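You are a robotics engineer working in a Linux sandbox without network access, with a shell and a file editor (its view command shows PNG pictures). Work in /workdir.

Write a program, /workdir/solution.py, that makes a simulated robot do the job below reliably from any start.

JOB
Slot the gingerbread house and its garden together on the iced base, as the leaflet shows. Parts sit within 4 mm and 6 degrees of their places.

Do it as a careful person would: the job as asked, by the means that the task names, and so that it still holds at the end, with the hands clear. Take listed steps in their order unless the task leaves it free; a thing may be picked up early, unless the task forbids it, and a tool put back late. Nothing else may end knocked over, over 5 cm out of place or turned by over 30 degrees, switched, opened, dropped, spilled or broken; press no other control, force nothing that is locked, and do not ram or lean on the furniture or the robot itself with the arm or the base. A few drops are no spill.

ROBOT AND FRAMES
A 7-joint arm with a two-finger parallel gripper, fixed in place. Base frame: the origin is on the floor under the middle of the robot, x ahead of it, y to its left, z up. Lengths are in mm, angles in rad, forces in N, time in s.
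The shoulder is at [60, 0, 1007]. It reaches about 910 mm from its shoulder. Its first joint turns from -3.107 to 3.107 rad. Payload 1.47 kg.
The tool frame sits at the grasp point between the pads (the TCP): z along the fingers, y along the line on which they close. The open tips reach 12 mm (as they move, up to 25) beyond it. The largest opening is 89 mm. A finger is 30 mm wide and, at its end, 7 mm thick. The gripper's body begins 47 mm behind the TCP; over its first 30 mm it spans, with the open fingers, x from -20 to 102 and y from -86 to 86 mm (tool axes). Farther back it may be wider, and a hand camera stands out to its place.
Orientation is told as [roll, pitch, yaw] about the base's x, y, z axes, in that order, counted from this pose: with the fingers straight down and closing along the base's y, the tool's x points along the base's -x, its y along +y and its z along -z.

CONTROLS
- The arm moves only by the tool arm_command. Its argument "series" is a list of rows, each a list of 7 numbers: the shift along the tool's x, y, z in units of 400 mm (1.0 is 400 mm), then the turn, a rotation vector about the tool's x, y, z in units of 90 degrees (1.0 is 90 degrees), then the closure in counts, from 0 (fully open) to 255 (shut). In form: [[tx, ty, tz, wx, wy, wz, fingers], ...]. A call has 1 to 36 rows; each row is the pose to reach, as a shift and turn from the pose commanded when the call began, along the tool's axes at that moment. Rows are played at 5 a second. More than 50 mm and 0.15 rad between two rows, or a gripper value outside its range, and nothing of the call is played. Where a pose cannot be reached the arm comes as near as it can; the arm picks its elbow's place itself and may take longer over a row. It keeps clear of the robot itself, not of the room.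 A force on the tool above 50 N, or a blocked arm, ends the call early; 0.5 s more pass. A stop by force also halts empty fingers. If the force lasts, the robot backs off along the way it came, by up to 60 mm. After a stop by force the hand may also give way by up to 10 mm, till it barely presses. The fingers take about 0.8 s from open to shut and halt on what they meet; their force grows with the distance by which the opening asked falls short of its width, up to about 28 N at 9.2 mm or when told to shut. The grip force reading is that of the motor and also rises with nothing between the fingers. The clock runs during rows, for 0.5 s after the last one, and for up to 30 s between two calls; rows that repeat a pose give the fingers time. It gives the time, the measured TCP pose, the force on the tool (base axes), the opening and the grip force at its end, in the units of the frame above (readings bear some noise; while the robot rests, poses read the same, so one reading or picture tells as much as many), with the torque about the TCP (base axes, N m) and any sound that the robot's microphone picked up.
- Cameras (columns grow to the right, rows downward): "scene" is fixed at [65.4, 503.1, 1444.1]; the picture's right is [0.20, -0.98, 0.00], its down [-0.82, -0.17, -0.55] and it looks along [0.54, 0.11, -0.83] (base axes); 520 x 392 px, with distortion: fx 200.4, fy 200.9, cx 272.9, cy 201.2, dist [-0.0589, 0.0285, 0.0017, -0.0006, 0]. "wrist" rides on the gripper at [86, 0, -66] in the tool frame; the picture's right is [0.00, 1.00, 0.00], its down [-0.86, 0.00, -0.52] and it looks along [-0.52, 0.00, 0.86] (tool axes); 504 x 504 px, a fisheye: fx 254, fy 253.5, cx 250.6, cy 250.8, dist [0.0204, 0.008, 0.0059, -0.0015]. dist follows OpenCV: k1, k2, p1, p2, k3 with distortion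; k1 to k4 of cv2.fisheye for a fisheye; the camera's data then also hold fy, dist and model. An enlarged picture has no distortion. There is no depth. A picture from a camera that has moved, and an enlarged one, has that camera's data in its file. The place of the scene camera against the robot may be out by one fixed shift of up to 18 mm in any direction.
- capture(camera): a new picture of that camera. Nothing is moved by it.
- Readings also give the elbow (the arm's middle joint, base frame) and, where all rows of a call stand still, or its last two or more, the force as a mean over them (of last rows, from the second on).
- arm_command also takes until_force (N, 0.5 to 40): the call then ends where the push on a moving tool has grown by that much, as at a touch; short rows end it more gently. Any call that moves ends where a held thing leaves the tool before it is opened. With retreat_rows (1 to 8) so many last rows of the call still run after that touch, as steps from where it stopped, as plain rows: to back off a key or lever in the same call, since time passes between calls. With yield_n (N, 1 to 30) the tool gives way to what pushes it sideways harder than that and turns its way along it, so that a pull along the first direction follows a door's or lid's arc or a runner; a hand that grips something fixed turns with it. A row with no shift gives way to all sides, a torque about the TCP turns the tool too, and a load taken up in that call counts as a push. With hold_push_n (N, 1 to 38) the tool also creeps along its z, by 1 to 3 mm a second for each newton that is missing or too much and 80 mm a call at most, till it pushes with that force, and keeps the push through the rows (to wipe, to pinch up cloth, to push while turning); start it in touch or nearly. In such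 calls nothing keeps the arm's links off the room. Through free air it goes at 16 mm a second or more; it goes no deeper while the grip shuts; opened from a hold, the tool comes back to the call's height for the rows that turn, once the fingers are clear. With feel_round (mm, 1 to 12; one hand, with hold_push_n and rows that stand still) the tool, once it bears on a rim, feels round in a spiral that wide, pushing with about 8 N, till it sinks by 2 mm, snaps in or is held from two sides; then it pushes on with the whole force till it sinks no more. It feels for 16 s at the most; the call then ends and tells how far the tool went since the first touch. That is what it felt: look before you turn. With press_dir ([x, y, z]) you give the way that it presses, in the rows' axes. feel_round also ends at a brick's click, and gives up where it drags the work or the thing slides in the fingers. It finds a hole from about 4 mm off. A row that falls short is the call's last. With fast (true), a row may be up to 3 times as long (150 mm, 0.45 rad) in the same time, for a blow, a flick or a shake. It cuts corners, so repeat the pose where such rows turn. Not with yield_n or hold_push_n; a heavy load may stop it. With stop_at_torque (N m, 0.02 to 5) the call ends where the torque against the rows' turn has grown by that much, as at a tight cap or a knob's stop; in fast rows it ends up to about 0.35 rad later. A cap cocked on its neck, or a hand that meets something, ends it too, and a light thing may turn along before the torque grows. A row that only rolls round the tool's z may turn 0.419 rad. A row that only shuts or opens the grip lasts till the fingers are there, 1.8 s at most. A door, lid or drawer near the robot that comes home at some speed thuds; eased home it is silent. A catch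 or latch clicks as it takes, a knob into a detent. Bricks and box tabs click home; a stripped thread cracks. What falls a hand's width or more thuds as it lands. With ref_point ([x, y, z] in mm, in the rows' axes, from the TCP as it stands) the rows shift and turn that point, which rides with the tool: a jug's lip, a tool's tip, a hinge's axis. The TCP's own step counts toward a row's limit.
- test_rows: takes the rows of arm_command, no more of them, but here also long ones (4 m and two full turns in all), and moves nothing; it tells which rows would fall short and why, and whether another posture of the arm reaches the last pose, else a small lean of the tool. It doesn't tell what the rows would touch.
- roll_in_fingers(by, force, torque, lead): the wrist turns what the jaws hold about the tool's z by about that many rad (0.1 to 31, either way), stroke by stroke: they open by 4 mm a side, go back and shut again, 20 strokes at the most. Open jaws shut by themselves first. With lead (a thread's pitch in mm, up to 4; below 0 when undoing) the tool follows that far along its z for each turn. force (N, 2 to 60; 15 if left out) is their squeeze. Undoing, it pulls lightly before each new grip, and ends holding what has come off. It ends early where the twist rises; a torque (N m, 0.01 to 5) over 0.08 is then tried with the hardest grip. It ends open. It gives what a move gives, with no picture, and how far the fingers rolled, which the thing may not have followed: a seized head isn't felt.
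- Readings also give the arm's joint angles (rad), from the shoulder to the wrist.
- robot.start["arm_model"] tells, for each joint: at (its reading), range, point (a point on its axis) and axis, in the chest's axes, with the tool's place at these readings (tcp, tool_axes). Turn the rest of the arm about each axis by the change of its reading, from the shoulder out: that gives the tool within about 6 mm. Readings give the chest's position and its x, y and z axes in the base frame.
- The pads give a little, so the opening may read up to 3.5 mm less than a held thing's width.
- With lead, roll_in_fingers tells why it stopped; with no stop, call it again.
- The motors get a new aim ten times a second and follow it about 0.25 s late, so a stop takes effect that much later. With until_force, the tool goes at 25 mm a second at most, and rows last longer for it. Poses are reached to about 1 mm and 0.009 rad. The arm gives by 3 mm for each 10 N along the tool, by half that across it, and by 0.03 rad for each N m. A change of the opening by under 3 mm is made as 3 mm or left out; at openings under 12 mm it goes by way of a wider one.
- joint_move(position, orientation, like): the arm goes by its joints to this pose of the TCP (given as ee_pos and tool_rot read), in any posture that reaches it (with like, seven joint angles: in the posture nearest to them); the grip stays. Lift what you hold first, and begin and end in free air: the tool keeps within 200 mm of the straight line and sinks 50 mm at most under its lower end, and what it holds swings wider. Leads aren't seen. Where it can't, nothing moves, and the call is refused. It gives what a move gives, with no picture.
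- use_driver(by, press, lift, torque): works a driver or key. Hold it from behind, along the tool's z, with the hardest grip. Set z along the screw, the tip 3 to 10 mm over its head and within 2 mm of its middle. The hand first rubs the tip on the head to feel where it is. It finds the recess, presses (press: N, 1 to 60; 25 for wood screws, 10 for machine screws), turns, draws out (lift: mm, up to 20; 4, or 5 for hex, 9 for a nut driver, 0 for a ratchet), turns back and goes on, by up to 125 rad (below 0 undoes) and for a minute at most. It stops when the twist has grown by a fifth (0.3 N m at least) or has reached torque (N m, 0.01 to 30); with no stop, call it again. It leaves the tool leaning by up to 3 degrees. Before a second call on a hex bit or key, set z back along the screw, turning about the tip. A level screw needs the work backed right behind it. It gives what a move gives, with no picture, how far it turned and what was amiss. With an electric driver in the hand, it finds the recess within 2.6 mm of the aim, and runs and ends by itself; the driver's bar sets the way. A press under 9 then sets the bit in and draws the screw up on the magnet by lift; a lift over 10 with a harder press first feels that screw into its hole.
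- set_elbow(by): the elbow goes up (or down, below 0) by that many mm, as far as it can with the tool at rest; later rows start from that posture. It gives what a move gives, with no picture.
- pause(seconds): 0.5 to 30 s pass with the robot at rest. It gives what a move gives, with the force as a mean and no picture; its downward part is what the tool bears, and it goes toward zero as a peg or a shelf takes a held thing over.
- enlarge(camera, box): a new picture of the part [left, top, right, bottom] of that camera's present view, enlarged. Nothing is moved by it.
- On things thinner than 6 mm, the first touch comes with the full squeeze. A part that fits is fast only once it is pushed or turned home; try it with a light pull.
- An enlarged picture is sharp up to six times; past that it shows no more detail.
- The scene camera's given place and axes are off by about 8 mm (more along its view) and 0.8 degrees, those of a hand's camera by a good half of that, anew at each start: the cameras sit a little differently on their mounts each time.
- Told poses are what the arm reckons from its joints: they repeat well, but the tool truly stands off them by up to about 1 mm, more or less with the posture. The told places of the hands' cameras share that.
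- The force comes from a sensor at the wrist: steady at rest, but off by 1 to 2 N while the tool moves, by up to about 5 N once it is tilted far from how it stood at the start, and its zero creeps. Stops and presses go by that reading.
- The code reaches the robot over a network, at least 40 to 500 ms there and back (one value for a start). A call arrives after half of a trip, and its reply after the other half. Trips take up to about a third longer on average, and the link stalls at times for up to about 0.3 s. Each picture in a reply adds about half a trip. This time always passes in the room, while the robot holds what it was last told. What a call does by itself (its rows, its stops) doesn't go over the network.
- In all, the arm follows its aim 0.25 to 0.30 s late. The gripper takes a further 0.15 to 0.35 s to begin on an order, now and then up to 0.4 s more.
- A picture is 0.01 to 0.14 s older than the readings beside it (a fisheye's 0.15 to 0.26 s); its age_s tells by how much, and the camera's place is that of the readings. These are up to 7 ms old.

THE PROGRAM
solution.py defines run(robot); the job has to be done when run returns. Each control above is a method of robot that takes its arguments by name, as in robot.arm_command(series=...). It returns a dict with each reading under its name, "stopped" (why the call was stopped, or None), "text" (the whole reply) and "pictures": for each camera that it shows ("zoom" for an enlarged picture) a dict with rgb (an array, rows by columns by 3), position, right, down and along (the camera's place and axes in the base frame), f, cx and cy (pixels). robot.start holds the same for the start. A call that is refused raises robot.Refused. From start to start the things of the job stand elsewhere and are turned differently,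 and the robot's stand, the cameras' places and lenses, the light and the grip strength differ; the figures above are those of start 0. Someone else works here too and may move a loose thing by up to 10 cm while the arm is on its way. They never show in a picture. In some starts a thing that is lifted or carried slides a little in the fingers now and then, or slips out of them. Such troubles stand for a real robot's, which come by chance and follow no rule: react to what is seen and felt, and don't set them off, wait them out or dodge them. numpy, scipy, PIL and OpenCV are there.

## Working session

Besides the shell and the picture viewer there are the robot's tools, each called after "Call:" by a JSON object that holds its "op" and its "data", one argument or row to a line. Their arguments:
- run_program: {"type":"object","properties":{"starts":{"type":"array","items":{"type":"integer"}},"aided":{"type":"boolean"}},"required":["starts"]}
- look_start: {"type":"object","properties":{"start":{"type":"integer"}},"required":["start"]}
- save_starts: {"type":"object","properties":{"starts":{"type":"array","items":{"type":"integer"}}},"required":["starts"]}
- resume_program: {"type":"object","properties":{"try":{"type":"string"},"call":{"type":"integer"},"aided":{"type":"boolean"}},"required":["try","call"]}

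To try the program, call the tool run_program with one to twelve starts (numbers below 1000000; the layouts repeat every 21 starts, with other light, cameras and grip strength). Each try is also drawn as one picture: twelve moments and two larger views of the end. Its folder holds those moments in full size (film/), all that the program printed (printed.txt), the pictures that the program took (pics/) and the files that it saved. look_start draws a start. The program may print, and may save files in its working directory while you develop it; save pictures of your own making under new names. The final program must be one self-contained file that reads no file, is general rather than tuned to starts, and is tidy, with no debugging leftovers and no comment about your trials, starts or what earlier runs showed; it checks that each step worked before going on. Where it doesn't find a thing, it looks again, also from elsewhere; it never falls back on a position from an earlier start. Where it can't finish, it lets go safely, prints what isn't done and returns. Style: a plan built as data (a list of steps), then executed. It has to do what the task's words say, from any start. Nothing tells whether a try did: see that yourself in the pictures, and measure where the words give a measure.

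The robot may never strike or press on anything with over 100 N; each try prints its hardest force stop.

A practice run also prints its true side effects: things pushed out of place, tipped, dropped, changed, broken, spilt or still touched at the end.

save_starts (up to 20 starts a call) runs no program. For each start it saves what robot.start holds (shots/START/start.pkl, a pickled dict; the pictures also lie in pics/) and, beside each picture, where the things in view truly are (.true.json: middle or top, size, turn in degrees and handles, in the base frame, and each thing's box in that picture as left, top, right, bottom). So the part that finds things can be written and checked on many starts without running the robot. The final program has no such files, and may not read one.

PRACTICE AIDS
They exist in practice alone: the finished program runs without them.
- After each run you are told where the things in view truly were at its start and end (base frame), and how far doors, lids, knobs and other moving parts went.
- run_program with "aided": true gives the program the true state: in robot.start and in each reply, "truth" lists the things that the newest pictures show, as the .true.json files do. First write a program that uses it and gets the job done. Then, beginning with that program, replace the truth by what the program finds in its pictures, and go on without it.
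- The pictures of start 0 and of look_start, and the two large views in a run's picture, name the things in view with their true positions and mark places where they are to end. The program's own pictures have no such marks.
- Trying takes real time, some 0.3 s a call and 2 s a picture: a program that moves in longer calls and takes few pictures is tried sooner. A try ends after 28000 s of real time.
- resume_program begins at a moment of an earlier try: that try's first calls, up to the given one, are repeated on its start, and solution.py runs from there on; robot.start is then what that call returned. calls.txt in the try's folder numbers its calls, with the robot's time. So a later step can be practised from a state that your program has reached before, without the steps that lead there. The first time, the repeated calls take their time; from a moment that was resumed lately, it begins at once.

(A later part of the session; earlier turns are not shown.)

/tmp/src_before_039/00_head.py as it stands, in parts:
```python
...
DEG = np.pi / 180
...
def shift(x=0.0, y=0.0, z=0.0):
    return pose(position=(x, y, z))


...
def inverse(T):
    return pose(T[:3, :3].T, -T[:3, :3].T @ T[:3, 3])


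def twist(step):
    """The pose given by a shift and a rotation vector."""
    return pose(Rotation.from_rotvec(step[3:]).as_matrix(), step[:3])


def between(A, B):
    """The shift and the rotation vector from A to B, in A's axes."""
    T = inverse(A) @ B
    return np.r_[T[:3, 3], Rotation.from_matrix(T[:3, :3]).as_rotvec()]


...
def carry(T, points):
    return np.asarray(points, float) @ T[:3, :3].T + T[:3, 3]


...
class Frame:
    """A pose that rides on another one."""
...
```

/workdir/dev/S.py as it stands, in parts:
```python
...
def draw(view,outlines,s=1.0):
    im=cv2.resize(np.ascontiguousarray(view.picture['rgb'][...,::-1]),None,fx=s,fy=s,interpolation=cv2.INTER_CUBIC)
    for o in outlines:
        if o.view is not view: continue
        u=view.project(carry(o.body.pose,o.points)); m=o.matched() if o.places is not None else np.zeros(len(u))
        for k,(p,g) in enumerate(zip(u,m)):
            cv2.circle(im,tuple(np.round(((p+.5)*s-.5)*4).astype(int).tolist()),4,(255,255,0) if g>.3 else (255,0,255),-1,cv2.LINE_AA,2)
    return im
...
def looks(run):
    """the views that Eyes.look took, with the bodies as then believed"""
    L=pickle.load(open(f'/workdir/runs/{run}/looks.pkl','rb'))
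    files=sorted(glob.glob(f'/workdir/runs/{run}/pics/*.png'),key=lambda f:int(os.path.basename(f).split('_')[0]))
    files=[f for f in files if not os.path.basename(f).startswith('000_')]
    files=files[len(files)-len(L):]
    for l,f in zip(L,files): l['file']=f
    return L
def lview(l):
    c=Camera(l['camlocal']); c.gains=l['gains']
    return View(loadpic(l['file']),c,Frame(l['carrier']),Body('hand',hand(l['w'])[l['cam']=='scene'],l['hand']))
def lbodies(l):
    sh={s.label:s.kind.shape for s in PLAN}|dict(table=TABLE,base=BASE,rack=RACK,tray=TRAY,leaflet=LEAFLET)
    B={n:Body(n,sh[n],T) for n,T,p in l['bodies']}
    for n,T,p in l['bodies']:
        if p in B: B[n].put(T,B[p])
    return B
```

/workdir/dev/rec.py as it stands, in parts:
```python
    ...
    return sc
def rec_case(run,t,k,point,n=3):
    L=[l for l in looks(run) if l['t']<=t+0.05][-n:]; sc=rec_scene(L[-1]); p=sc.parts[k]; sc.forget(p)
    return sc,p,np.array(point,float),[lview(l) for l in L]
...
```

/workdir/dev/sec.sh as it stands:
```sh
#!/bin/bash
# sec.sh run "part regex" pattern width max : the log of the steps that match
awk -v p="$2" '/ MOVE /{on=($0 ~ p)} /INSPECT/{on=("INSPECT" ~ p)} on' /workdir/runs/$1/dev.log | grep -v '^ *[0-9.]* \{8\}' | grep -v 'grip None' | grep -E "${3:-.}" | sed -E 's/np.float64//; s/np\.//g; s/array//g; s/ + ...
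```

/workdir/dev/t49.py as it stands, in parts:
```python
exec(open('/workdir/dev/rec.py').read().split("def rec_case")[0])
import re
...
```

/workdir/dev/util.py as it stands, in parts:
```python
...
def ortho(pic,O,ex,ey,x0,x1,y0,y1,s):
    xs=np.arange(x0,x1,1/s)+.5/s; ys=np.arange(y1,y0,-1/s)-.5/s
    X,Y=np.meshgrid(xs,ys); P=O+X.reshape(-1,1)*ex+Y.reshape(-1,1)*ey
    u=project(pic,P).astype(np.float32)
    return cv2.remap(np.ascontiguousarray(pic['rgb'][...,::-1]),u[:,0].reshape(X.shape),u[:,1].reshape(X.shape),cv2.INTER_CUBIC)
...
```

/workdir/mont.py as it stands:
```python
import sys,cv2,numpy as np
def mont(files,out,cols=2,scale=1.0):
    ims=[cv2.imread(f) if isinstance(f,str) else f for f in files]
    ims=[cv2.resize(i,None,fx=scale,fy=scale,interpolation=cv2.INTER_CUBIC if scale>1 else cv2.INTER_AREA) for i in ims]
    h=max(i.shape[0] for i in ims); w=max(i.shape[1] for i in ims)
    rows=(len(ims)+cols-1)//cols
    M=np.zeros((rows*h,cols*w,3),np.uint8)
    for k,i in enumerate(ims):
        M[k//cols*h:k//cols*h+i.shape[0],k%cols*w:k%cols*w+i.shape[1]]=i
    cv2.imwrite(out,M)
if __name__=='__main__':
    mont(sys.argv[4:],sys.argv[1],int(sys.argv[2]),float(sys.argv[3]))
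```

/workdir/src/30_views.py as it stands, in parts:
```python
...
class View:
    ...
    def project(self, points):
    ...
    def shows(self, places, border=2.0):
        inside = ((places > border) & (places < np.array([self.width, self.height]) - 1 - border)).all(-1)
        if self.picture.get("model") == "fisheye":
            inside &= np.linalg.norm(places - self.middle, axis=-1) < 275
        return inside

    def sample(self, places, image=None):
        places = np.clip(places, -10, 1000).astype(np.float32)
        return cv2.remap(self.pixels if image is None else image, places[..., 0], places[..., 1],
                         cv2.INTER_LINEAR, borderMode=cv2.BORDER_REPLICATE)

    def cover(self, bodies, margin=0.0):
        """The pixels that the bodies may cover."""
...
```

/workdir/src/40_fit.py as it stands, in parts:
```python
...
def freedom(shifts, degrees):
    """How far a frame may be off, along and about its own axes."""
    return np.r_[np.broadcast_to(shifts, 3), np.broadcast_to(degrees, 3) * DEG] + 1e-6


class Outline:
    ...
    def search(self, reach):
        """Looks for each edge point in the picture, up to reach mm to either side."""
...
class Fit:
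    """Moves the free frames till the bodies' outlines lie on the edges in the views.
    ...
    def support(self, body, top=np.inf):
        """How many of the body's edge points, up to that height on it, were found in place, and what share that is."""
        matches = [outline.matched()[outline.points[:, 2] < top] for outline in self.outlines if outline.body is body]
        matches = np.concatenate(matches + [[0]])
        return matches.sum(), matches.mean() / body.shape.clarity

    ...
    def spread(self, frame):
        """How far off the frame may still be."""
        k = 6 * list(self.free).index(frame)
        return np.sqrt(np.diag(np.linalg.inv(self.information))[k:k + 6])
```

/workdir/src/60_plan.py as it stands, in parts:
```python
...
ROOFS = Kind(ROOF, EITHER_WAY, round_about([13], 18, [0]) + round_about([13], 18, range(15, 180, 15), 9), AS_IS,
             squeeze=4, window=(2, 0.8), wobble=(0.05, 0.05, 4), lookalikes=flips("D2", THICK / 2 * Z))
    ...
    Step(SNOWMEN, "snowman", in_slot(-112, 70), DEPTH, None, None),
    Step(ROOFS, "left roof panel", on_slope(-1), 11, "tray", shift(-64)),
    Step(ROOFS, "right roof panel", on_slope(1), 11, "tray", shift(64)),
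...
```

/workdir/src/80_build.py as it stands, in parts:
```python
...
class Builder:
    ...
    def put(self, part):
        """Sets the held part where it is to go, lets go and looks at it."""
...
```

```bash
cd /workdir && awk '$1>=1079 && $1<=1400' runs/039_start44/dev.log | grep -E 'fit[0-9]' | awk '{print $1,$2}' | tr '\n' ' '; for r in 039_start52 039_start46 039_start49; do dev/sec.sh $r "roof" "grip \(|PROBE|examined|TROUBLE" 140 14; echo; done
```

```text
1079.7 fit145 1088.2 fit146 1091.3 fit147 1108.7 fit148 1113.0 fit149 1129.3 fit150 1147.5 fit151 1162.2 fit152 1178.9 fit153 1194.7 fit154 1211.1 fit155 1235.4 fit156 1242.8 fit157 1245.5 fit158 1265.2 fit159 1269.4 fit160 1285.6 fit161 1304.0 fit162 1320.6 fit163 1336.9 fit164 1357.2 fit165 1389.1 fit166 1389.1 fit167 1389.1 fit168 1389.1 fit169 1389.1 fit170 1389.1 fit171  992.4 grip (([ 0., -5., 33.]), ([0., 1., 0.]), 'lean 0 40 cost 8.1', 'w', (18.0), 'to', ([-36., 40., 70.])) 2.5s
1038.3 PROBE [0. 0.] at [ 0.27 -0.22 8.01 -0.04 -0.01 0.24] F [-1.52 -0. 1.6 ] end 0.0
1054.2 PROBE [-0.6 1.1] at [-0.7 1.27 5.96 0.23 -0. -0.13] F [-0.99 -0.14 0.08] end 0.0
1067.6 examined True [-0.2 0.9 4.1 0.6 9.8 -0.2] TRUE [ 0.3 1.1 -0.6] yaw 0.5 tilt 49
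1076.1 examined True [-0.7 1.2 5. 0.1 9. -0.5] TRUE [ 1.7 0.3 -0.7] yaw 1.1 tilt 49
1076.1 grip (([ 0., 0., 33.]), ([ 0., -1., 0.]), 'lean 49 40 cost 10.3', 'w', (18.0), 'to', ([-36., 40., 70.])) 0.1s
1116.4 PROBE [0. 0.] at [-0.24 0.03 10.57 0.09 -0.03 -0.07] F [-0.25 -0. 1.9 ] end -0.0
1126.1 PROBE [ 0.1 -1.2] at [ 0.46 -1.12 9.96 -0.23 -0.23 -0.19] F [-0.26 -0.07 1.78] end -0.0
1137.1 PROBE [0.1 1.3] at [ 0.63 1.53 9.22 0.15 -0.19 -0.02] F [1.77 0.57 1.91] end -0.0
1152.5 PROBE [1.3 0.5] at [ 1.37 0.33 6.94 -0.24 -0.11 -0.11] F [ 0.27 -0.21 0.43] end 0.0
1164.2 PROBE [1. 2.8] at [ 0.82 2.66 9.11 0.12 -0.02 0.04] F [0.63 0.28 2.08] end 0.0
1176.5 PROBE [1.1 3.9] at [ 0.69 3.93 8.22 -0.24 0.03 -0.1 ] F [1.4 0.07 5.09] end -0.0
1190.7 PROBE [ 2.3 -1.7] at [ 2.33 -1.3 7.89 0.02 0.04 0.03] F [ 0.49 -0.21 1.8 ] end 0.0
1208.1 PROBE [2.1 1.4] at [ 2.34 1.39 -1.78 0.04 -0.21 -0.31] F [0.14 0.07 0.28] end 0.0

 830.1 grip (([ 0., -5., 33.]), ([0., 1., 0.]), 'lean 0 40 cost 8.1', 'w', (18.0), 'to', ([-36., 40., 70.])) 2.5s
 874.9 PROBE [0. 0.] at [-0.44 -0.25 7.67 -0.04 0.23 -0.22] F [-1.5 -0. 1.48] end -0.0
 890.3 PROBE [-0.8 1.1] at [-0.69 0.91 -0.62 -0.16 -0.14 0.33] F [-0.18 -0.39 1.16] end -0.0
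 904.7 examined True [-0.2 1. -0.6 0.4 0.6 -0.5] TRUE [-0.3 0.2 -0.2] yaw -0.1 tilt 40
 904.7 grip (([ 0., -5., 33.]), ([0., 1., 0.]), 'lean 0 40 cost 8.1', 'w', (18.0), 'to', ([36., 40., 70.])) 0.1s
 946.9 PROBE [0. 0.] at [ 0.8 -0.04 5.56 0.13 0.21 -0.15] F [1.27 0.21 0.89] end -0.0
 963.4 examined True [-0. 0.2 0. -0.1 -1.1 -0.5] TRUE [ 0.9 0.8 -1.1] yaw -0.3 tilt 40

 687.8 grip (([ 0., -5., 33.]), ([0., 1., 0.]), 'lean 0 40 cost 8.1', 'w', (18.0), 'to', ([-36., 40., 70.])) 2.5s
 728.2 PROBE [0. 0.] at [ 0.1 0.48 9.2 -0.06 0.06 -0.05] F [ 0.04 -0.33 3.09] end 0.0
 743.7 PROBE [ 0. -0.9] at [-0.15 -0.77 -1.01 -0.22 -0.01 -0.33] F [-0.96 0.22 0.15] end 0.0
 751.6 examined True [ 0.2 0.7 -1.2 0.1 -1. 0.1] TRUE [ 2. -0.6 1.7] yaw -0.3 tilt 40
 751.6 grip (([ 0., -9., 35.]), ([0. , 1. , 0.2]), 'lean 10 41 cost 9.2', 'w', (18.0), 'to', ([36., 40., 70.])) 0.1s
 789.2 PROBE [0. 0.] at [-0.4 -0.94 6.29 -0.13 0.13 0.09] F [-1.22 -0.23 0.54] end 0.0
 805.3 PROBE [-0.6 0.5] at [-1.03 0.58 4.77 -0.19 0.2 0.09] F [-1.04 -0.13 -0.22] end 0.0
 811.8 examined True [0.2 0.6 0.3 0.5 0.8 0.1] TRUE [-0.2 -1.1 2. ] yaw -0.3 tilt 40
```

```bash
cd /workdir && python3 - <<'EOF'
import cv2,numpy as np
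R='runs/039_start44/'
ims=[cv2.imread(R+'fit%03d.jpg'%k)[:504,:504] for k in (148,149,150,155)]+[cv2.imread(R+'fit166.jpg')]
cv2.imwrite('v/a.png',np.vstack([np.hstack(ims[:3]),np.hstack(ims[3:])]))
EOF
awk '$1>=1108 && $1<=1130' runs/039_start44/dev.log | cut -c1-170 | head -40; grep -E "DONE.*(gable|wall)" runs/039_start44/dev.log | cut -c1-120;  grep -E "examined" runs/039_start44/dev.log | awk '$1<900' | tail -3 | cut -c1-140
```

```text
1108.7   fit148 0.7s base 280/0.99 left_roof_panel 117/0.55 left_side_wall 30/0.97 door 0/0.00 back_gable 0/0.00 front_gable 0/0.00
1108.7         base [-0.56 -0.18  0.15  0.03 -0.04  0.04] 
1108.7         Hold [-0.3   1.16 -0.    1.52 -0.41 -0.08] IH [-0.3   1.16 -0.    1.52 -0.41 -0.08] sd [0.14 0.25 0.02 0.47 0.2  0.13]
1108.7         left side wall [ 0.28 -0.1  -0.   -0.02 -0.05  0.03] 
1108.7   held [ 1.94  0.63 28.6  -0.6  -1.52 -0.18] IH [-0.3  1.2 -0.   1.5 -0.4 -0.1] w 17.2 TRUE [-1.2 -0.1  0. ] yaw -0.0 tilt 40
1113.0   guarded True [ 0.17 -0.36 16.21 -0.22 -0.14  0.1 ] [1.6, -0.7, 2.6]
1113.0   fit149 0.7s base 254/0.99 left_roof_panel 124/0.58 left_side_wall 25/0.96 door 0/0.00 back_gable 0/0.00 front_gable 0/0.00
1113.0         base [-0.05  0.12  0.    0.02 -0.03  0.01] 
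1113.0         Hold [ 0.33 -0.76  0.02  1.67  0.07 -0.03] IH [ 0.03  0.4  -0.    3.19 -0.34 -0.1 ] sd [0.17 0.29 0.02 0.6  0.24 0.16]
1113.0         left side wall [ 0.28 -0.11 -0.   -0.01 -0.02  0.03] 
1113.0   held [-0.24 -0.66 16.03 -0.1  -1.75  0.09] IH [ 0.   0.4 -0.   3.2 -0.3 -0.1] w 17.2 TRUE [-0.5  0.2  0.8] yaw -0.4 tilt 39
1116.4   settle [-0.13 -0.07 15.34  0.15 -0.2   0.04]
1127.2   STOP stopped in row 3: the force on the tool changed by as much as was aske [0.9, -0.3, 2.4] w 17.2
1127.2   guarded False [-0.07 -0.19  6.85 -0.16  0.14  0.31] [0.9, -0.3, 2.4]
1127.2   PROBE [0. 0.] at [-0.07 -0.19  6.85 -0.16  0.14  0.31] F [ 0.28  0.13 -0.11] end 0.0
1129.3   fit150 0.6s base 254/0.99 left_roof_panel 129/0.58 left_side_wall 24/0.96 door 0/0.00 back_gable 0/0.00 front_gable 0/0.00
1129.3         base [-0.04 -0.18 -0.01 -0.01  0.01  0.  ] 
1129.3         Hold [ 0.01  0.09 -0.    1.13 -0.4   1.16] IH [ 0.04  0.49  0.    4.31 -0.77  1.05] sd [0.15 0.31 0.02 0.58 0.24 0.16]
1129.3         left side wall [ 0.29 -0.12 -0.   -0.   -0.01  0.04] 
1129.3   held [-0.18 -0.07 15.32 -0.65 -0.96  1.43] IH [ 0.   0.5  0.   4.3 -0.8  1.1] w 17.2 TRUE [-0.1  0.4  1. ] yaw -0.2 tilt 39
 234.0 DONE left side wall [ 0.5   1.19  0.23  1.06  0.   -0.23] rounds 1
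 301.4 DONE right side wall [ 0.19 -1.12  0.19 -1.2   0.09 -0.04] rounds 1
 819.7 DONE back gable [-1.05 -0.61  0.03 -0.04  1.05 -0.03] rounds 10
 888.2 DONE front gable [ 0.91  1.8  -1.12  0.39 -0.89 -0.74] rounds 1
 738.7   examined True [-46.1 138.6   8.7  38.5  -0.2   1. ] TRUE [1.2 2.8 0.5] yaw -1.0 tilt 37
 819.7   examined True [-1.1 -0.6  0.  -0.   1.1 -0. ] TRUE [ 0.  -0.7  0.1] yaw -0.2 tilt 1
 888.2   examined True [ 0.9  1.8 -1.1  0.4 -0.9 -0.7] TRUE [ 0.1 -2.   1.2] yaw 0.5 tilt 0
```

View /workdir/v/a.png

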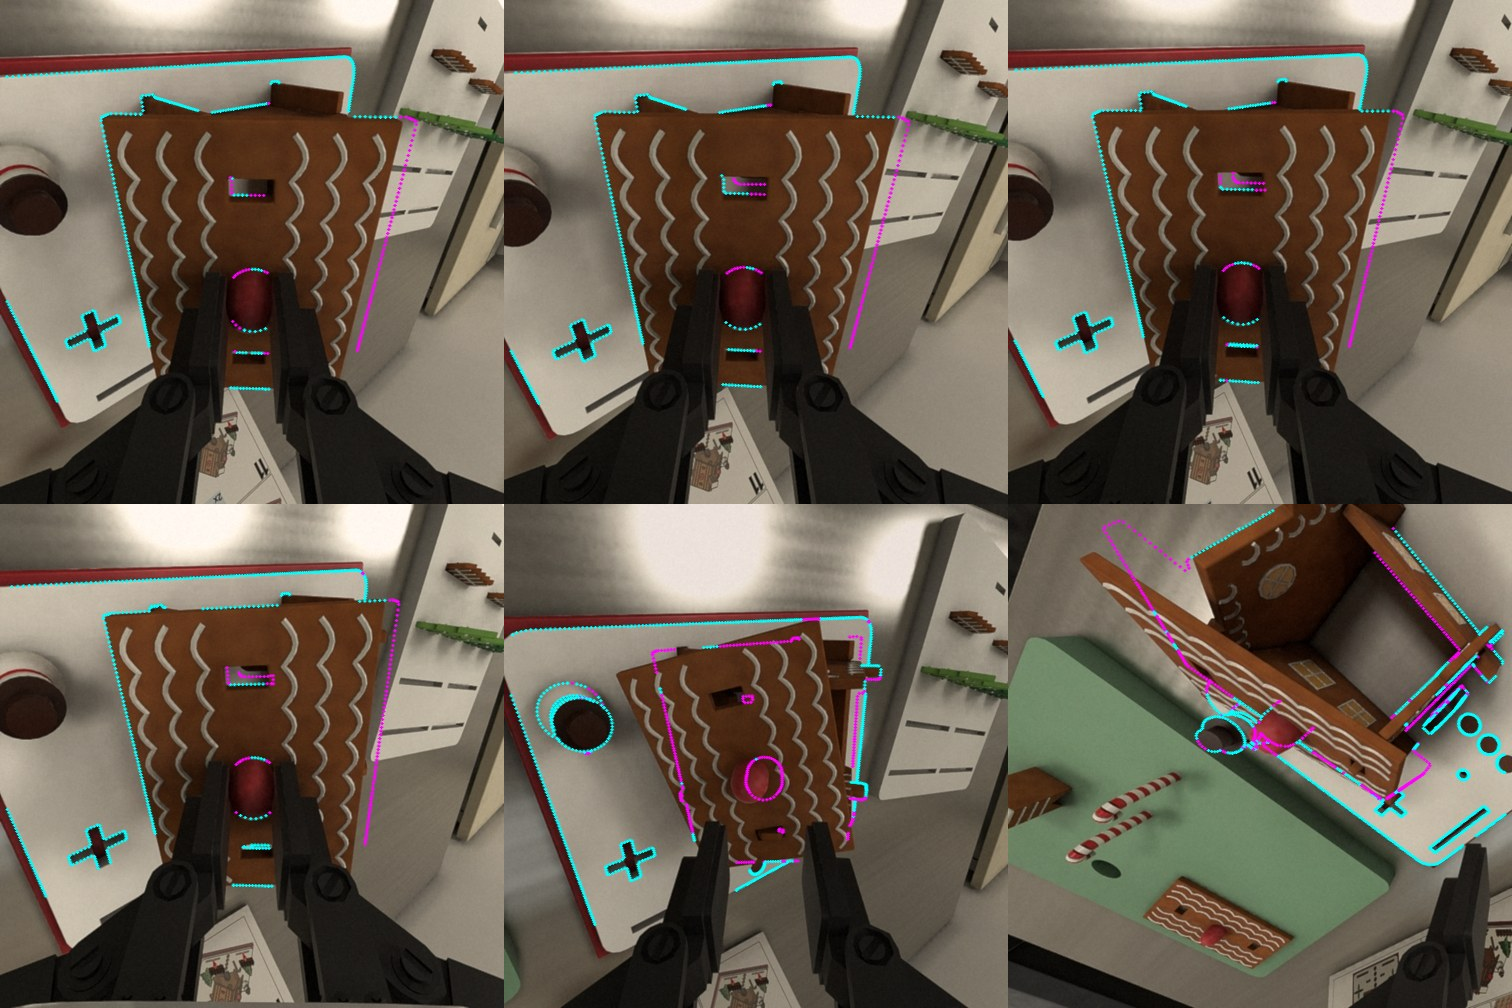

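```bash
cd /workdir && python3 - <<'EOF'
import cv2,numpy as np,re
ims=[]
for r in ('039_start44','039_start48','039_start52','039_start46'):
    on=False; fs=[]
    for l in open(f'runs/{r}/dev.log'):
        if ' MOVE ' in l: on='left roof' in l
        m=re.search(r'(fit\d+)',l)
        if on and m: fs.append(m.group(1)); 
        if on and m and len(fs)<4: print(r,l.strip()[:130])
    ims.append(np.vstack([cv2.resize(cv2.imread(f'runs/{r}/{f}.jpg')[:504,:504],(400,400)) for f in fs[1:3]]))
cv2.imwrite('v/a.png',np.hstack(ims))
EOF
```

```text
039_start44 1088.2   fit146 0.7s tray 185/0.82 left_roof_panel 324/0.80 right_roof_panel 254/0.78 left_candy_cane 40/0.54
039_start44 1091.3   fit147 0.6s tray 132/0.99 left_roof_panel 320/0.92 right_roof_panel 144/0.84 left_candy_cane 47/0.62
039_start44 1108.7   fit148 0.7s base 280/0.99 left_roof_panel 117/0.55 left_side_wall 30/0.97 door 0/0.00 back_gable 0/0.00 front_gable 0/0.0
039_start48 578.7   fit086 0.8s tray 186/0.87 left_roof_panel 375/0.92 right_roof_panel 270/0.85 left_candy_cane 53/0.65
039_start48 581.1   fit087 0.5s tray 115/0.87 left_roof_panel 313/0.90 right_roof_panel 149/0.87 left_candy_cane 35/0.46
039_start48 593.3   fit088 0.7s base 279/0.99 left_roof_panel 130/0.59 left_side_wall 32/0.94 door 0/0.00 back_gable 0/0.00 front_gable 0/0.00
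039_start52 1002.9   fit171 0.6s tray 216/0.96 left_roof_panel 331/0.81 right_roof_panel 254/0.77 left_candy_cane 52/0.76 right_candy_cane 0/0
039_start52 1005.4   fit172 0.5s tray 131/0.98 left_roof_panel 312/0.90 right_roof_panel 141/0.82 left_candy_cane 74/1.01
039_start52 1021.9   fit173 0.7s base 245/0.87 left_roof_panel 126/0.57 left_side_wall 32/0.92 door 52/0.54 back_gable 0/0.00 front_gable 0/0.
039_start46 841.4   fit123 0.7s tray 204/0.97 left_roof_panel 328/0.81 right_roof_panel 265/0.86 left_candy_cane 55/0.66 right_candy_cane 0/0.
039_start46 843.9   fit124 0.5s tray 131/0.97 left_roof_panel 314/0.91 right_roof_panel 123/0.80 left_candy_cane 33/0.53
039_start46 860.8   fit125 0.6s base 184/0.76 left_roof_panel 144/0.60 left_side_wall 21/0.95 door 41/0.60 back_gable 0/0.00 front_gable 0/0.0
```

View /workdir/v/a.png

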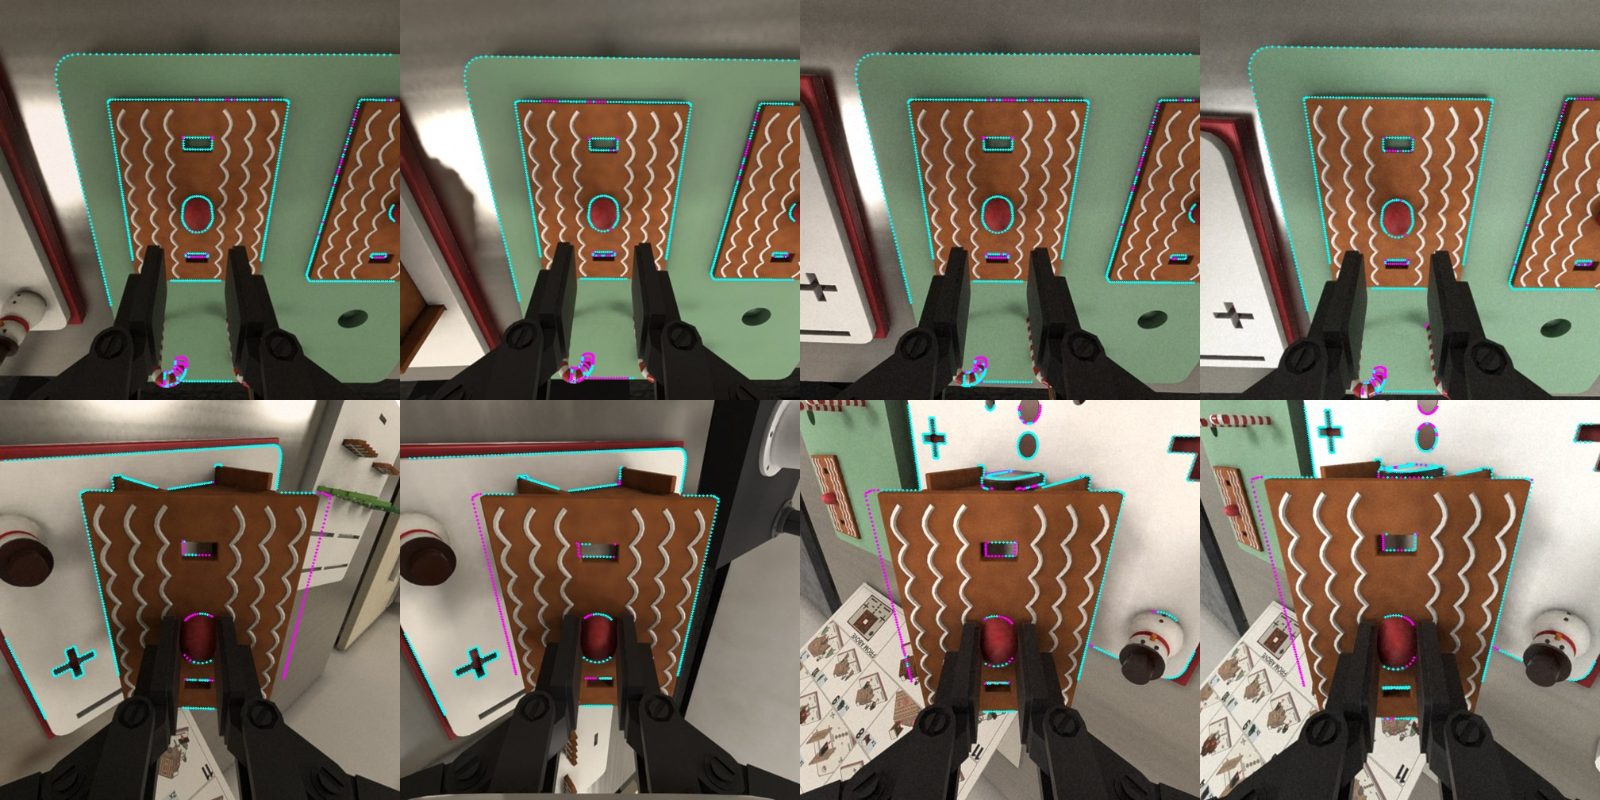

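```bash
cd /workdir && python3 - <<'EOF'
import re,glob
for f in sorted(glob.glob('runs/0[123]*/dev.log')):
    on=False; out=[]; g=''; last=''
    for l in open(f):
        if ' MOVE ' in l: on='roof' in l; fresh=True
        if not on: continue
        if ' grip (' in l: g=re.sub(r'array|np.float64|[ ()]','',l.split('grip')[1])[:26]
        m=re.search(r'fit\d+ .*? (?:left|right)_roof_panel (\d+/[\d.]+)',l)
        if m: last=m.group(1)
        if ' closed ' in l: F=l.split()[2]+'/'+l.split()[4]
        if ' held ' in l and fresh: fresh=False; out.append(f'{g} {F} {last}')
    if out and (f[5:8]<'038' or f.endswith('1/dev.log')): print(f[5:-8].replace('_start','/'),' | '.join(out[:2]))
EOF
```

```text
016/4 [0.,-5.,33.],[0.,1.,0.],'l 15.7/[-0.66 324/0.60
016/5 [0.,-5.,33.],[0.,1.,0.],'l 16.4/[ 150/0.63
020/0 [0.,-5.,33.],[0.,1.,0.],'l 17.6/3.6 170/0.69 | [0.,-5.,33.],[0.,1.,0.],'l 17.6/3.2 122/0.53
020/4 [0.,-5.,33.],[0.,1.,0.],'l 17.6/3.4 162/0.65 | [0.,-5.,33.],[0.,1.,0.],'l 17.6/2.6 158/0.61
020/8 [0.,-5.,33.],[0.,1.,0.],'l 17.7/3.2 114/0.46 | [0.,-3.,38.],[0.,-0.9,-0.5 17.1/3.0 122/0.53
025/0 [0.,-5.,33.],[0.,1.,0.],'l 17.6/3.6 126/0.51 | [0.,-5.,33.],[0.,1.,0.],'l 17.6/2.8 113/0.50
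025/8 [0.,-5.,33.],[0.,1.,0.],'l 17.7/9.7 110/0.45 | [0.,-3.,38.],[0.,-0.9,-0.5 17.7/6.9 108/0.47
026/4 [0.,-5.,33.],[0.,1.,0.],'l 17.6/4.6 139/0.56 | [0.,-5.,33.],[0.,1.,0.],'l 17.6/3.4 140/0.55
026/8 [0.,-5.,33.],[0.,1.,0.],'l 17.7/2.5 266/0.76 | [-3.,-1.,38.],[-0.8,-0.2,- 16.8/9.1 298/0.78
032/0 [0.,-5.,33.],[0.,1.,0.],'l 17.6/2.5 316/0.93 | [0.,-5.,33.],[0.,1.,0.],'l 17.6/2.7 318/0.93
032/1 [0.,-5.,33.],[0.,1.,0.],'l 17.7/2.0 172/0.71 | [0.,6.,34.],[0.,-1.,-0.2], 17.7/2.9 171/0.76
032/3 [0.,-5.,33.],[0.,1.,0.],'l 15.8/27.7 320/0.91
032/4 [0.,-5.,33.],[0.,1.,0.],'l 17.6/2.5 164/0.66 | [0.,-5.,33.],[0.,1.,0.],'l 17.6/2.6 126/0.51
032/5 [0.,0.,33.],[0.,-1.,0.],'l 17.6/2.9 170/0.77 | [0.,-5.,33.],[0.,1.,0.],'l 17.6/1.7 171/0.73
032/6 [0.,-5.,33.],[0.,1.,0.],'l 17.6/3.1 205/0.82 | [0.,-2.,38.],[0.,0.9,-0.3] 17.6/2.1 221/0.92
032/7 [0.,-5.,33.],[0.,1.,0.],'l 17.7/3.2 165/0.66 | [0.,-9.,35.],[0.,1.,0.2],' 17.7/3.0 221/0.85
035/0 [0.,-5.,33.],[0.,1.,0.],'l 17.1/7.6 131/0.54 | [0.,-5.,33.],[0.,1.,0.],'l 17.1/6.2 152/0.67
035/3 [0.,-5.,33.],[0.,1.,0.],'l 17.3/8.7 123/0.55 | [0.,6.,34.],[0.,-1.,-0.2], 17.3/8.7 108/0.49
038/21 [0.,-5.,33.],[0.,1.,0.],'l 17.1/9.2 124/0.57 | [0.,-5.,33.],[0.,1.,0.],'l 17.1/7.7 129/0.60
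```

```bash
cd /workdir && sed -n 40,70p dev/S.py && cat > dev/t50.py <<'EOF'
exec(open('/workdir/dev/rec.py').read().split("def rec_case")[0])
ims=[]
for run,t in (('039_start44',1108.7),('039_start44',1113.0),('039_start48',593.3),('039_start52',1021.9),('039_start46',860.8)):
    l=[x for x in looks(run) if x['t']<=t+0.05 and x['cam']=='wrist'][-1]; B=lbodies(l); v=lview(l); p=B['left roof panel']; T0=p.pose
    f=Frame(T0@shift(z=12)); p.put(T0,f)
    fit=Fit([v],[p],{f:freedom(5,8)},list(B.values()),8)
    print(run,t,fit.support(p),np.r_[between(T0@shift(z=12),f.local)[:3],between(T0,f.local)[3:]/DEG],'sd',fit.spread(f)/freedom(1,1),'roof in tool',carry(inverse(l['hand']),T0[:3,3]))
    ims.append(cv2.resize(draw(v,fit.outlines),(504,504)))
cv2.imwrite('v/a.png',np.hstack(ims[1:4]))
EOF
python3 dev/t50.py
```

```text
    """the views that Eyes.look took, with the bodies as then believed"""
    L=pickle.load(open(f'/workdir/runs/{run}/looks.pkl','rb'))
    files=sorted(glob.glob(f'/workdir/runs/{run}/pics/*.png'),key=lambda f:int(os.path.basename(f).split('_')[0]))
    files=[f for f in files if not os.path.basename(f).startswith('000_')]
    files=files[len(files)-len(L):]
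    for l,f in zip(L,files): l['file']=f
    return L
def lview(l):
    c=Camera(l['camlocal']); c.gains=l['gains']
    return View(loadpic(l['file']),c,Frame(l['carrier']),Body('hand',hand(l['w'])[l['cam']=='scene'],l['hand']))
def lbodies(l):
    sh={s.label:s.kind.shape for s in PLAN}|dict(table=TABLE,base=BASE,rack=RACK,tray=TRAY,leaflet=LEAFLET)
    B={n:Body(n,sh[n],T) for n,T,p in l['bodies']}
    for n,T,p in l['bodies']:
        if p in B: B[n].put(T,B[p])
    return B
039_start44 1108.7 (np.float64(160.0), np.float64(0.7048458149779736)) [-0.18 -0.97 -5.15  0.08 -0.17 -0.3 ] sd [0.29 0.21 0.34 0.18 0.64 0.08] roof in tool [ 4.15 -0.   33.17]
039_start44 1113.0 (np.float64(161.0), np.float64(0.706140350877193)) [-1.47 -1.24 -5.1   0.5   1.43 -0.23] sd [0.28 0.21 0.34 0.19 0.63 0.08] roof in tool [ 4.35  1.5  33.17]
039_start48 593.3 (np.float64(157.15125635245175), np.float64(0.6984500282331189)) [-0.99 -1.33 -2.17 -0.94 -2.4  -0.31] sd [0.39 0.21 0.26 0.16 0.95 0.12] roof in tool [ 4.17 -0.   33.31]
039_start52 1021.9 (np.float64(149.8630455187329), np.float64(0.6515784587770995)) [-0.94 -1.75 -3.06 -1.91 -1.1  -1.11] sd [0.35 0.14 0.22 0.21 0.87 0.13] roof in tool [ 5.55  0.   33.13]
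039_start46 860.8 (np.float64(160.29673565177137), np.float64(0.7353061268429879)) [ -5.49  -0.96  -3.53   0.12 -10.14   0.16] sd [0.34 0.24 0.38 0.17 0.77 0.09] roof in tool [ 4.94  0.   32.92]
```

View /workdir/v/a.png

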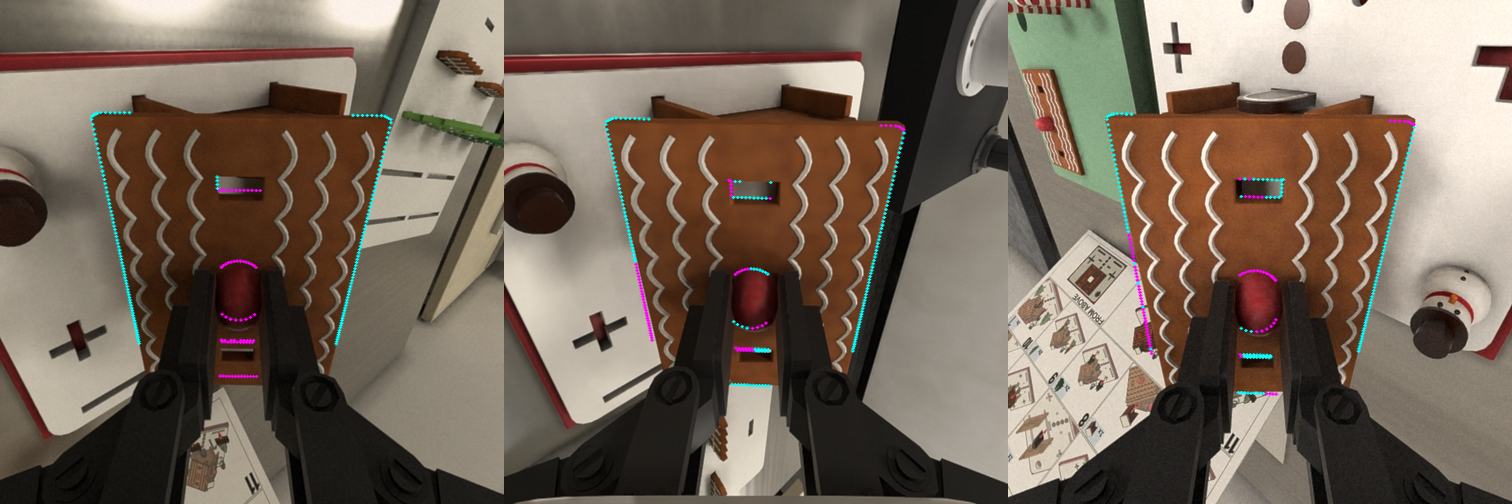

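```bash
cd /workdir && cat > dev/t51.py <<'EOF'
exec(open('/workdir/dev/rec.py').read().split("def rec_case")[0])
from scipy.optimize import least_squares
ims=[]
G=np.array([(x,y,6.3) for x in np.arange(-50,50,.7) for y in np.arange(-66,66,.7)])
for run,t0,t in (('039_start44',1091.3,1108.7),('039_start44',1091.3,1113.0),('039_start48',581.1,593.3),('039_start52',1005.4,1021.9),('039_start46',843.9,860.8)):
    L=[x for x in looks(run) if x['cam']=='wrist']
    l0=[x for x in L if x['t']<=t0+0.05][-1]; l=[x for x in L if x['t']<=t+0.05][-1]
    v0,v=lview(l0),lview(l); B0=lbodies(l0); p0=B0['left roof panel']
    Fit([v0],[p0],{p0:ROOFS.play},list(B0.values()),3)
    A=p0.pose; T0=lbodies(l)['left roof panel'].pose
    P=G[(abs(G[:,0])<42)&(abs(G[:,1])<59)&(abs(G[:,0])>14)]
    def vis(v,T): u=v.project(carry(T,P)); return v.shows(u,4)&(v.sample(u[:,None],v.cover([v.hand],2))[:,0]==0)
    P=P[vis(v0,A)&vis(v,T0)]; x=np.zeros(6)
    for s in (4,2.5,1.5,.8):
        g=lambda v,k:cv2.GaussianBlur(v.pixels[...,2].copy(),None,s*k)
        ref=v0.sample(v0.project(carry(A,P))[:,None],g(v0,1))[:,0]; ref=(ref-ref.mean())/ref.std(); im=g(v,1.2)
        def f(x):
            from scipy.ndimage import map_coordinates
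            u=v.project(carry(T0@twist(x*freedom(1,1)),P)); a=map_coordinates(im,u[:,::-1].T,order=1); return (a-a.mean())/a.std()-ref
        r=least_squares(f,x,diff_step=None,x_scale=1); x=r.x
    print(run,t,x,'res %.2f'%np.std(r.fun),'f',v.focus,v0.focus,v.middle,'tool x in roof',(inverse(T0)@l['hand'])[:3,0],'cam',between(MOUNT0,l['camlocal'])/freedom(1,1))
    ims.append(np.vstack([ortho(v0,A@shift(z=6),-55,55,-70,70,3),ortho(v,T0@twist(x*freedom(1,1))@shift(z=6),-55,55,-70,70,3)]))
cv2.imwrite('v/a.png',np.hstack(ims[1:]))
EOF
python3 dev/t51.py
```

```text
039_start44 1108.7 [-0.03 -2.26 -3.42 -1.99 -0.13 -0.59] res 0.53 f [325.2 325.2] [328.8 328.8] [246.6 228. ] tool x in roof [-0.    1.    0.01] cam [-0.96 -0.93 -1.39  0.09 -0.16 -0.36]
039_start44 1113.0 [-1.65 -2.42 -3.36 -1.56  1.36 -0.53] res 0.53 f [324.2 324.2] [328.8 328.8] [235.7 225.5] tool x in roof [-0.    1.    0.01] cam [-0.96 -0.93 -1.39  0.09 -0.16 -0.36]
039_start48 593.3 [ 0.57 -1.7  -2.37 -1.05 -0.28  0.05] res 0.42 f [326.6 326.6] [328.1 328.1] [257.4 232.2] tool x in roof [0. 1. 0.] cam [ 1.46 -0.52 -4.08 -0.32  0.55 -0.55]
039_start52 1021.9 [ 0.37 -2.31 -3.17 -1.38  0.34 -0.04] res 0.52 f [328.6 328.6] [327.5 327.5] [246.6 238.5] tool x in roof [-0.  1. -0.] cam [-0.63  1.   -0.87 -0.05 -0.22 -0.2 ]
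039_start46 860.8 [-0.69 -2.28 -3.34 -1.46  0.22  0.3 ] res 0.57 f [329.3 329.3] [324.8 324.8] [248.8 240.6] tool x in roof [ 0.  1. -0.] cam [-0.78  3.54  6.54  0.38  0.1  -0.36]
```

View /workdir/v/a.png

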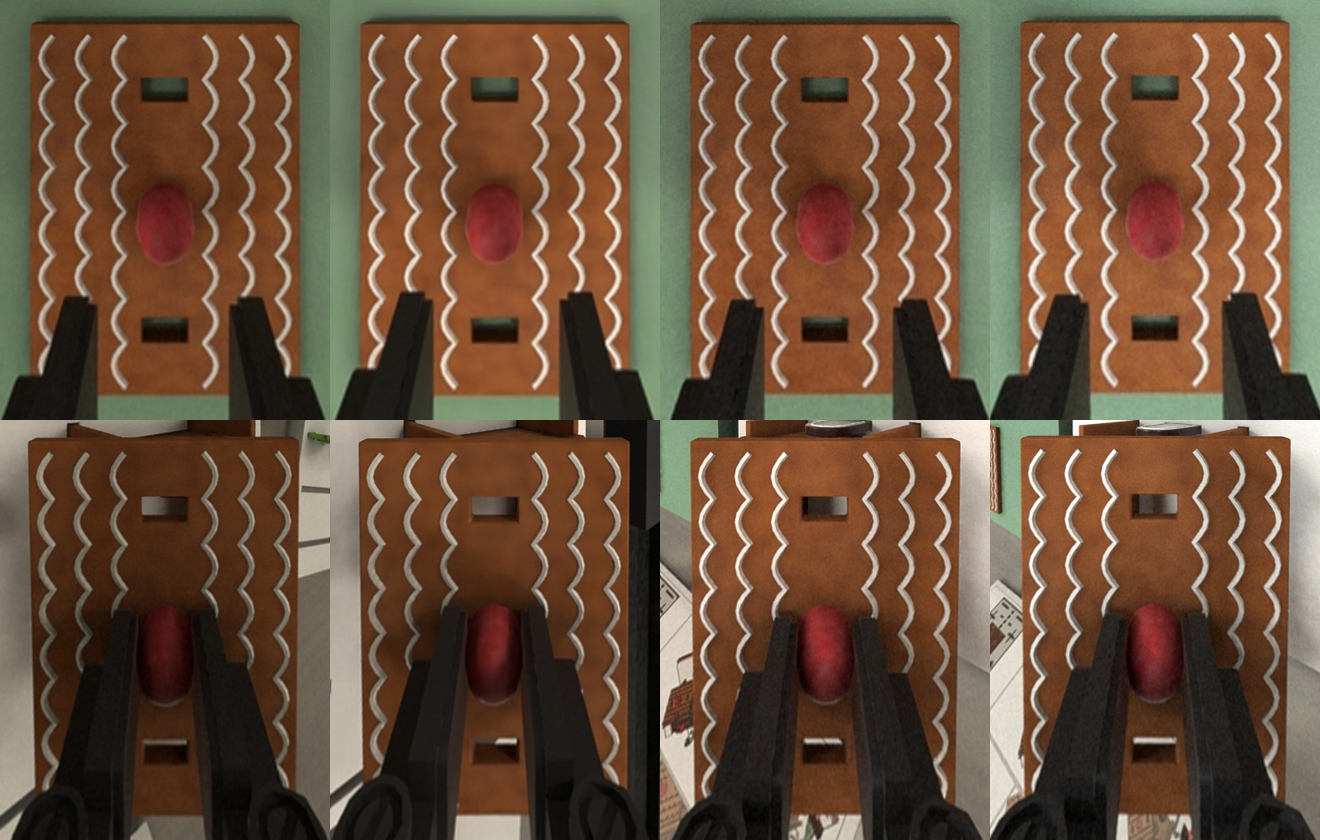

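```bash
cd /workdir && sed -e 's/x=np.zeros(6)/x=np.zeros(8)/' -e 's/T0@twist(x\*freedom(1,1)),P))/T0@twist(x[:6]*freedom(1,1)),P*(1+x[6]\/100,1+x[7]\/100,1)))/' -e 's/return (a-a.mean())\/a.std()-ref/return np.r_[(a-a.mean())\/a.std()-ref,50*x[2]]/' -e 's/T0@twist(x\*freedom(1,1))@shift/T0@twist(x[:6]*freedom(1,1))@shift/' -e "s/,'f',v.focus.*/,'w',l['w'])/" dev/t51.py > dev/t52.py && sed -i "s/('039_start46',843.9,860.8))/('039_start46',843.9,860.8))+EXTRA/; s/^ims=\[\]/ims=[]; EXTRA=()/" dev/t52.py && python3 dev/t52.py; grep -h -A0 -E " closed 1[5-8]" runs/039_start4[468]/dev.log runs/039_start52/dev.log | cut -c1-40 | head -14
```

```text
039_start44 1108.7 [ 0.02 -0.04 -0.02 -1.08 -0.06 -0.43 -4.11  0.02] res 0.37 w 17
039_start44 1113.0 [-1.44 -0.17  0.   -0.39  0.9  -0.21 -4.28 -0.01] res 0.38 w 17
039_start48 593.3 [ 0.58 -0.03  0.   -0.04 -0.04  0.01 -2.93 -0.03] res 0.34 w 17
039_start52 1021.9 [ 0.28 -0.14 -0.   -0.14  0.14 -0.09 -4.08 -0.09] res 0.38 w 17
039_start46 860.8 [-0.78 -0.11 -0.   -0.21  0.02  0.17 -4.48 -0.07] res 0.43 w 17
1097.7   closed 17.2 F 9.0 joints [ 0.3 
--
1253.7   closed 17.2 F 10.7 joints [ 0.3
--
1435.9   closed 17.2 F 9.3 joints [ 0.61
--
1654.3   closed 17.2 F 10.2 joints [ 0.5
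--
1796.5   closed 17.2 F 10.9 joints [0.42
--
 849.6   closed 17.3 F 9.7 joints [-0.51
--
 920.9   closed 17.3 F 9.6 joints [-0.6 
--
```

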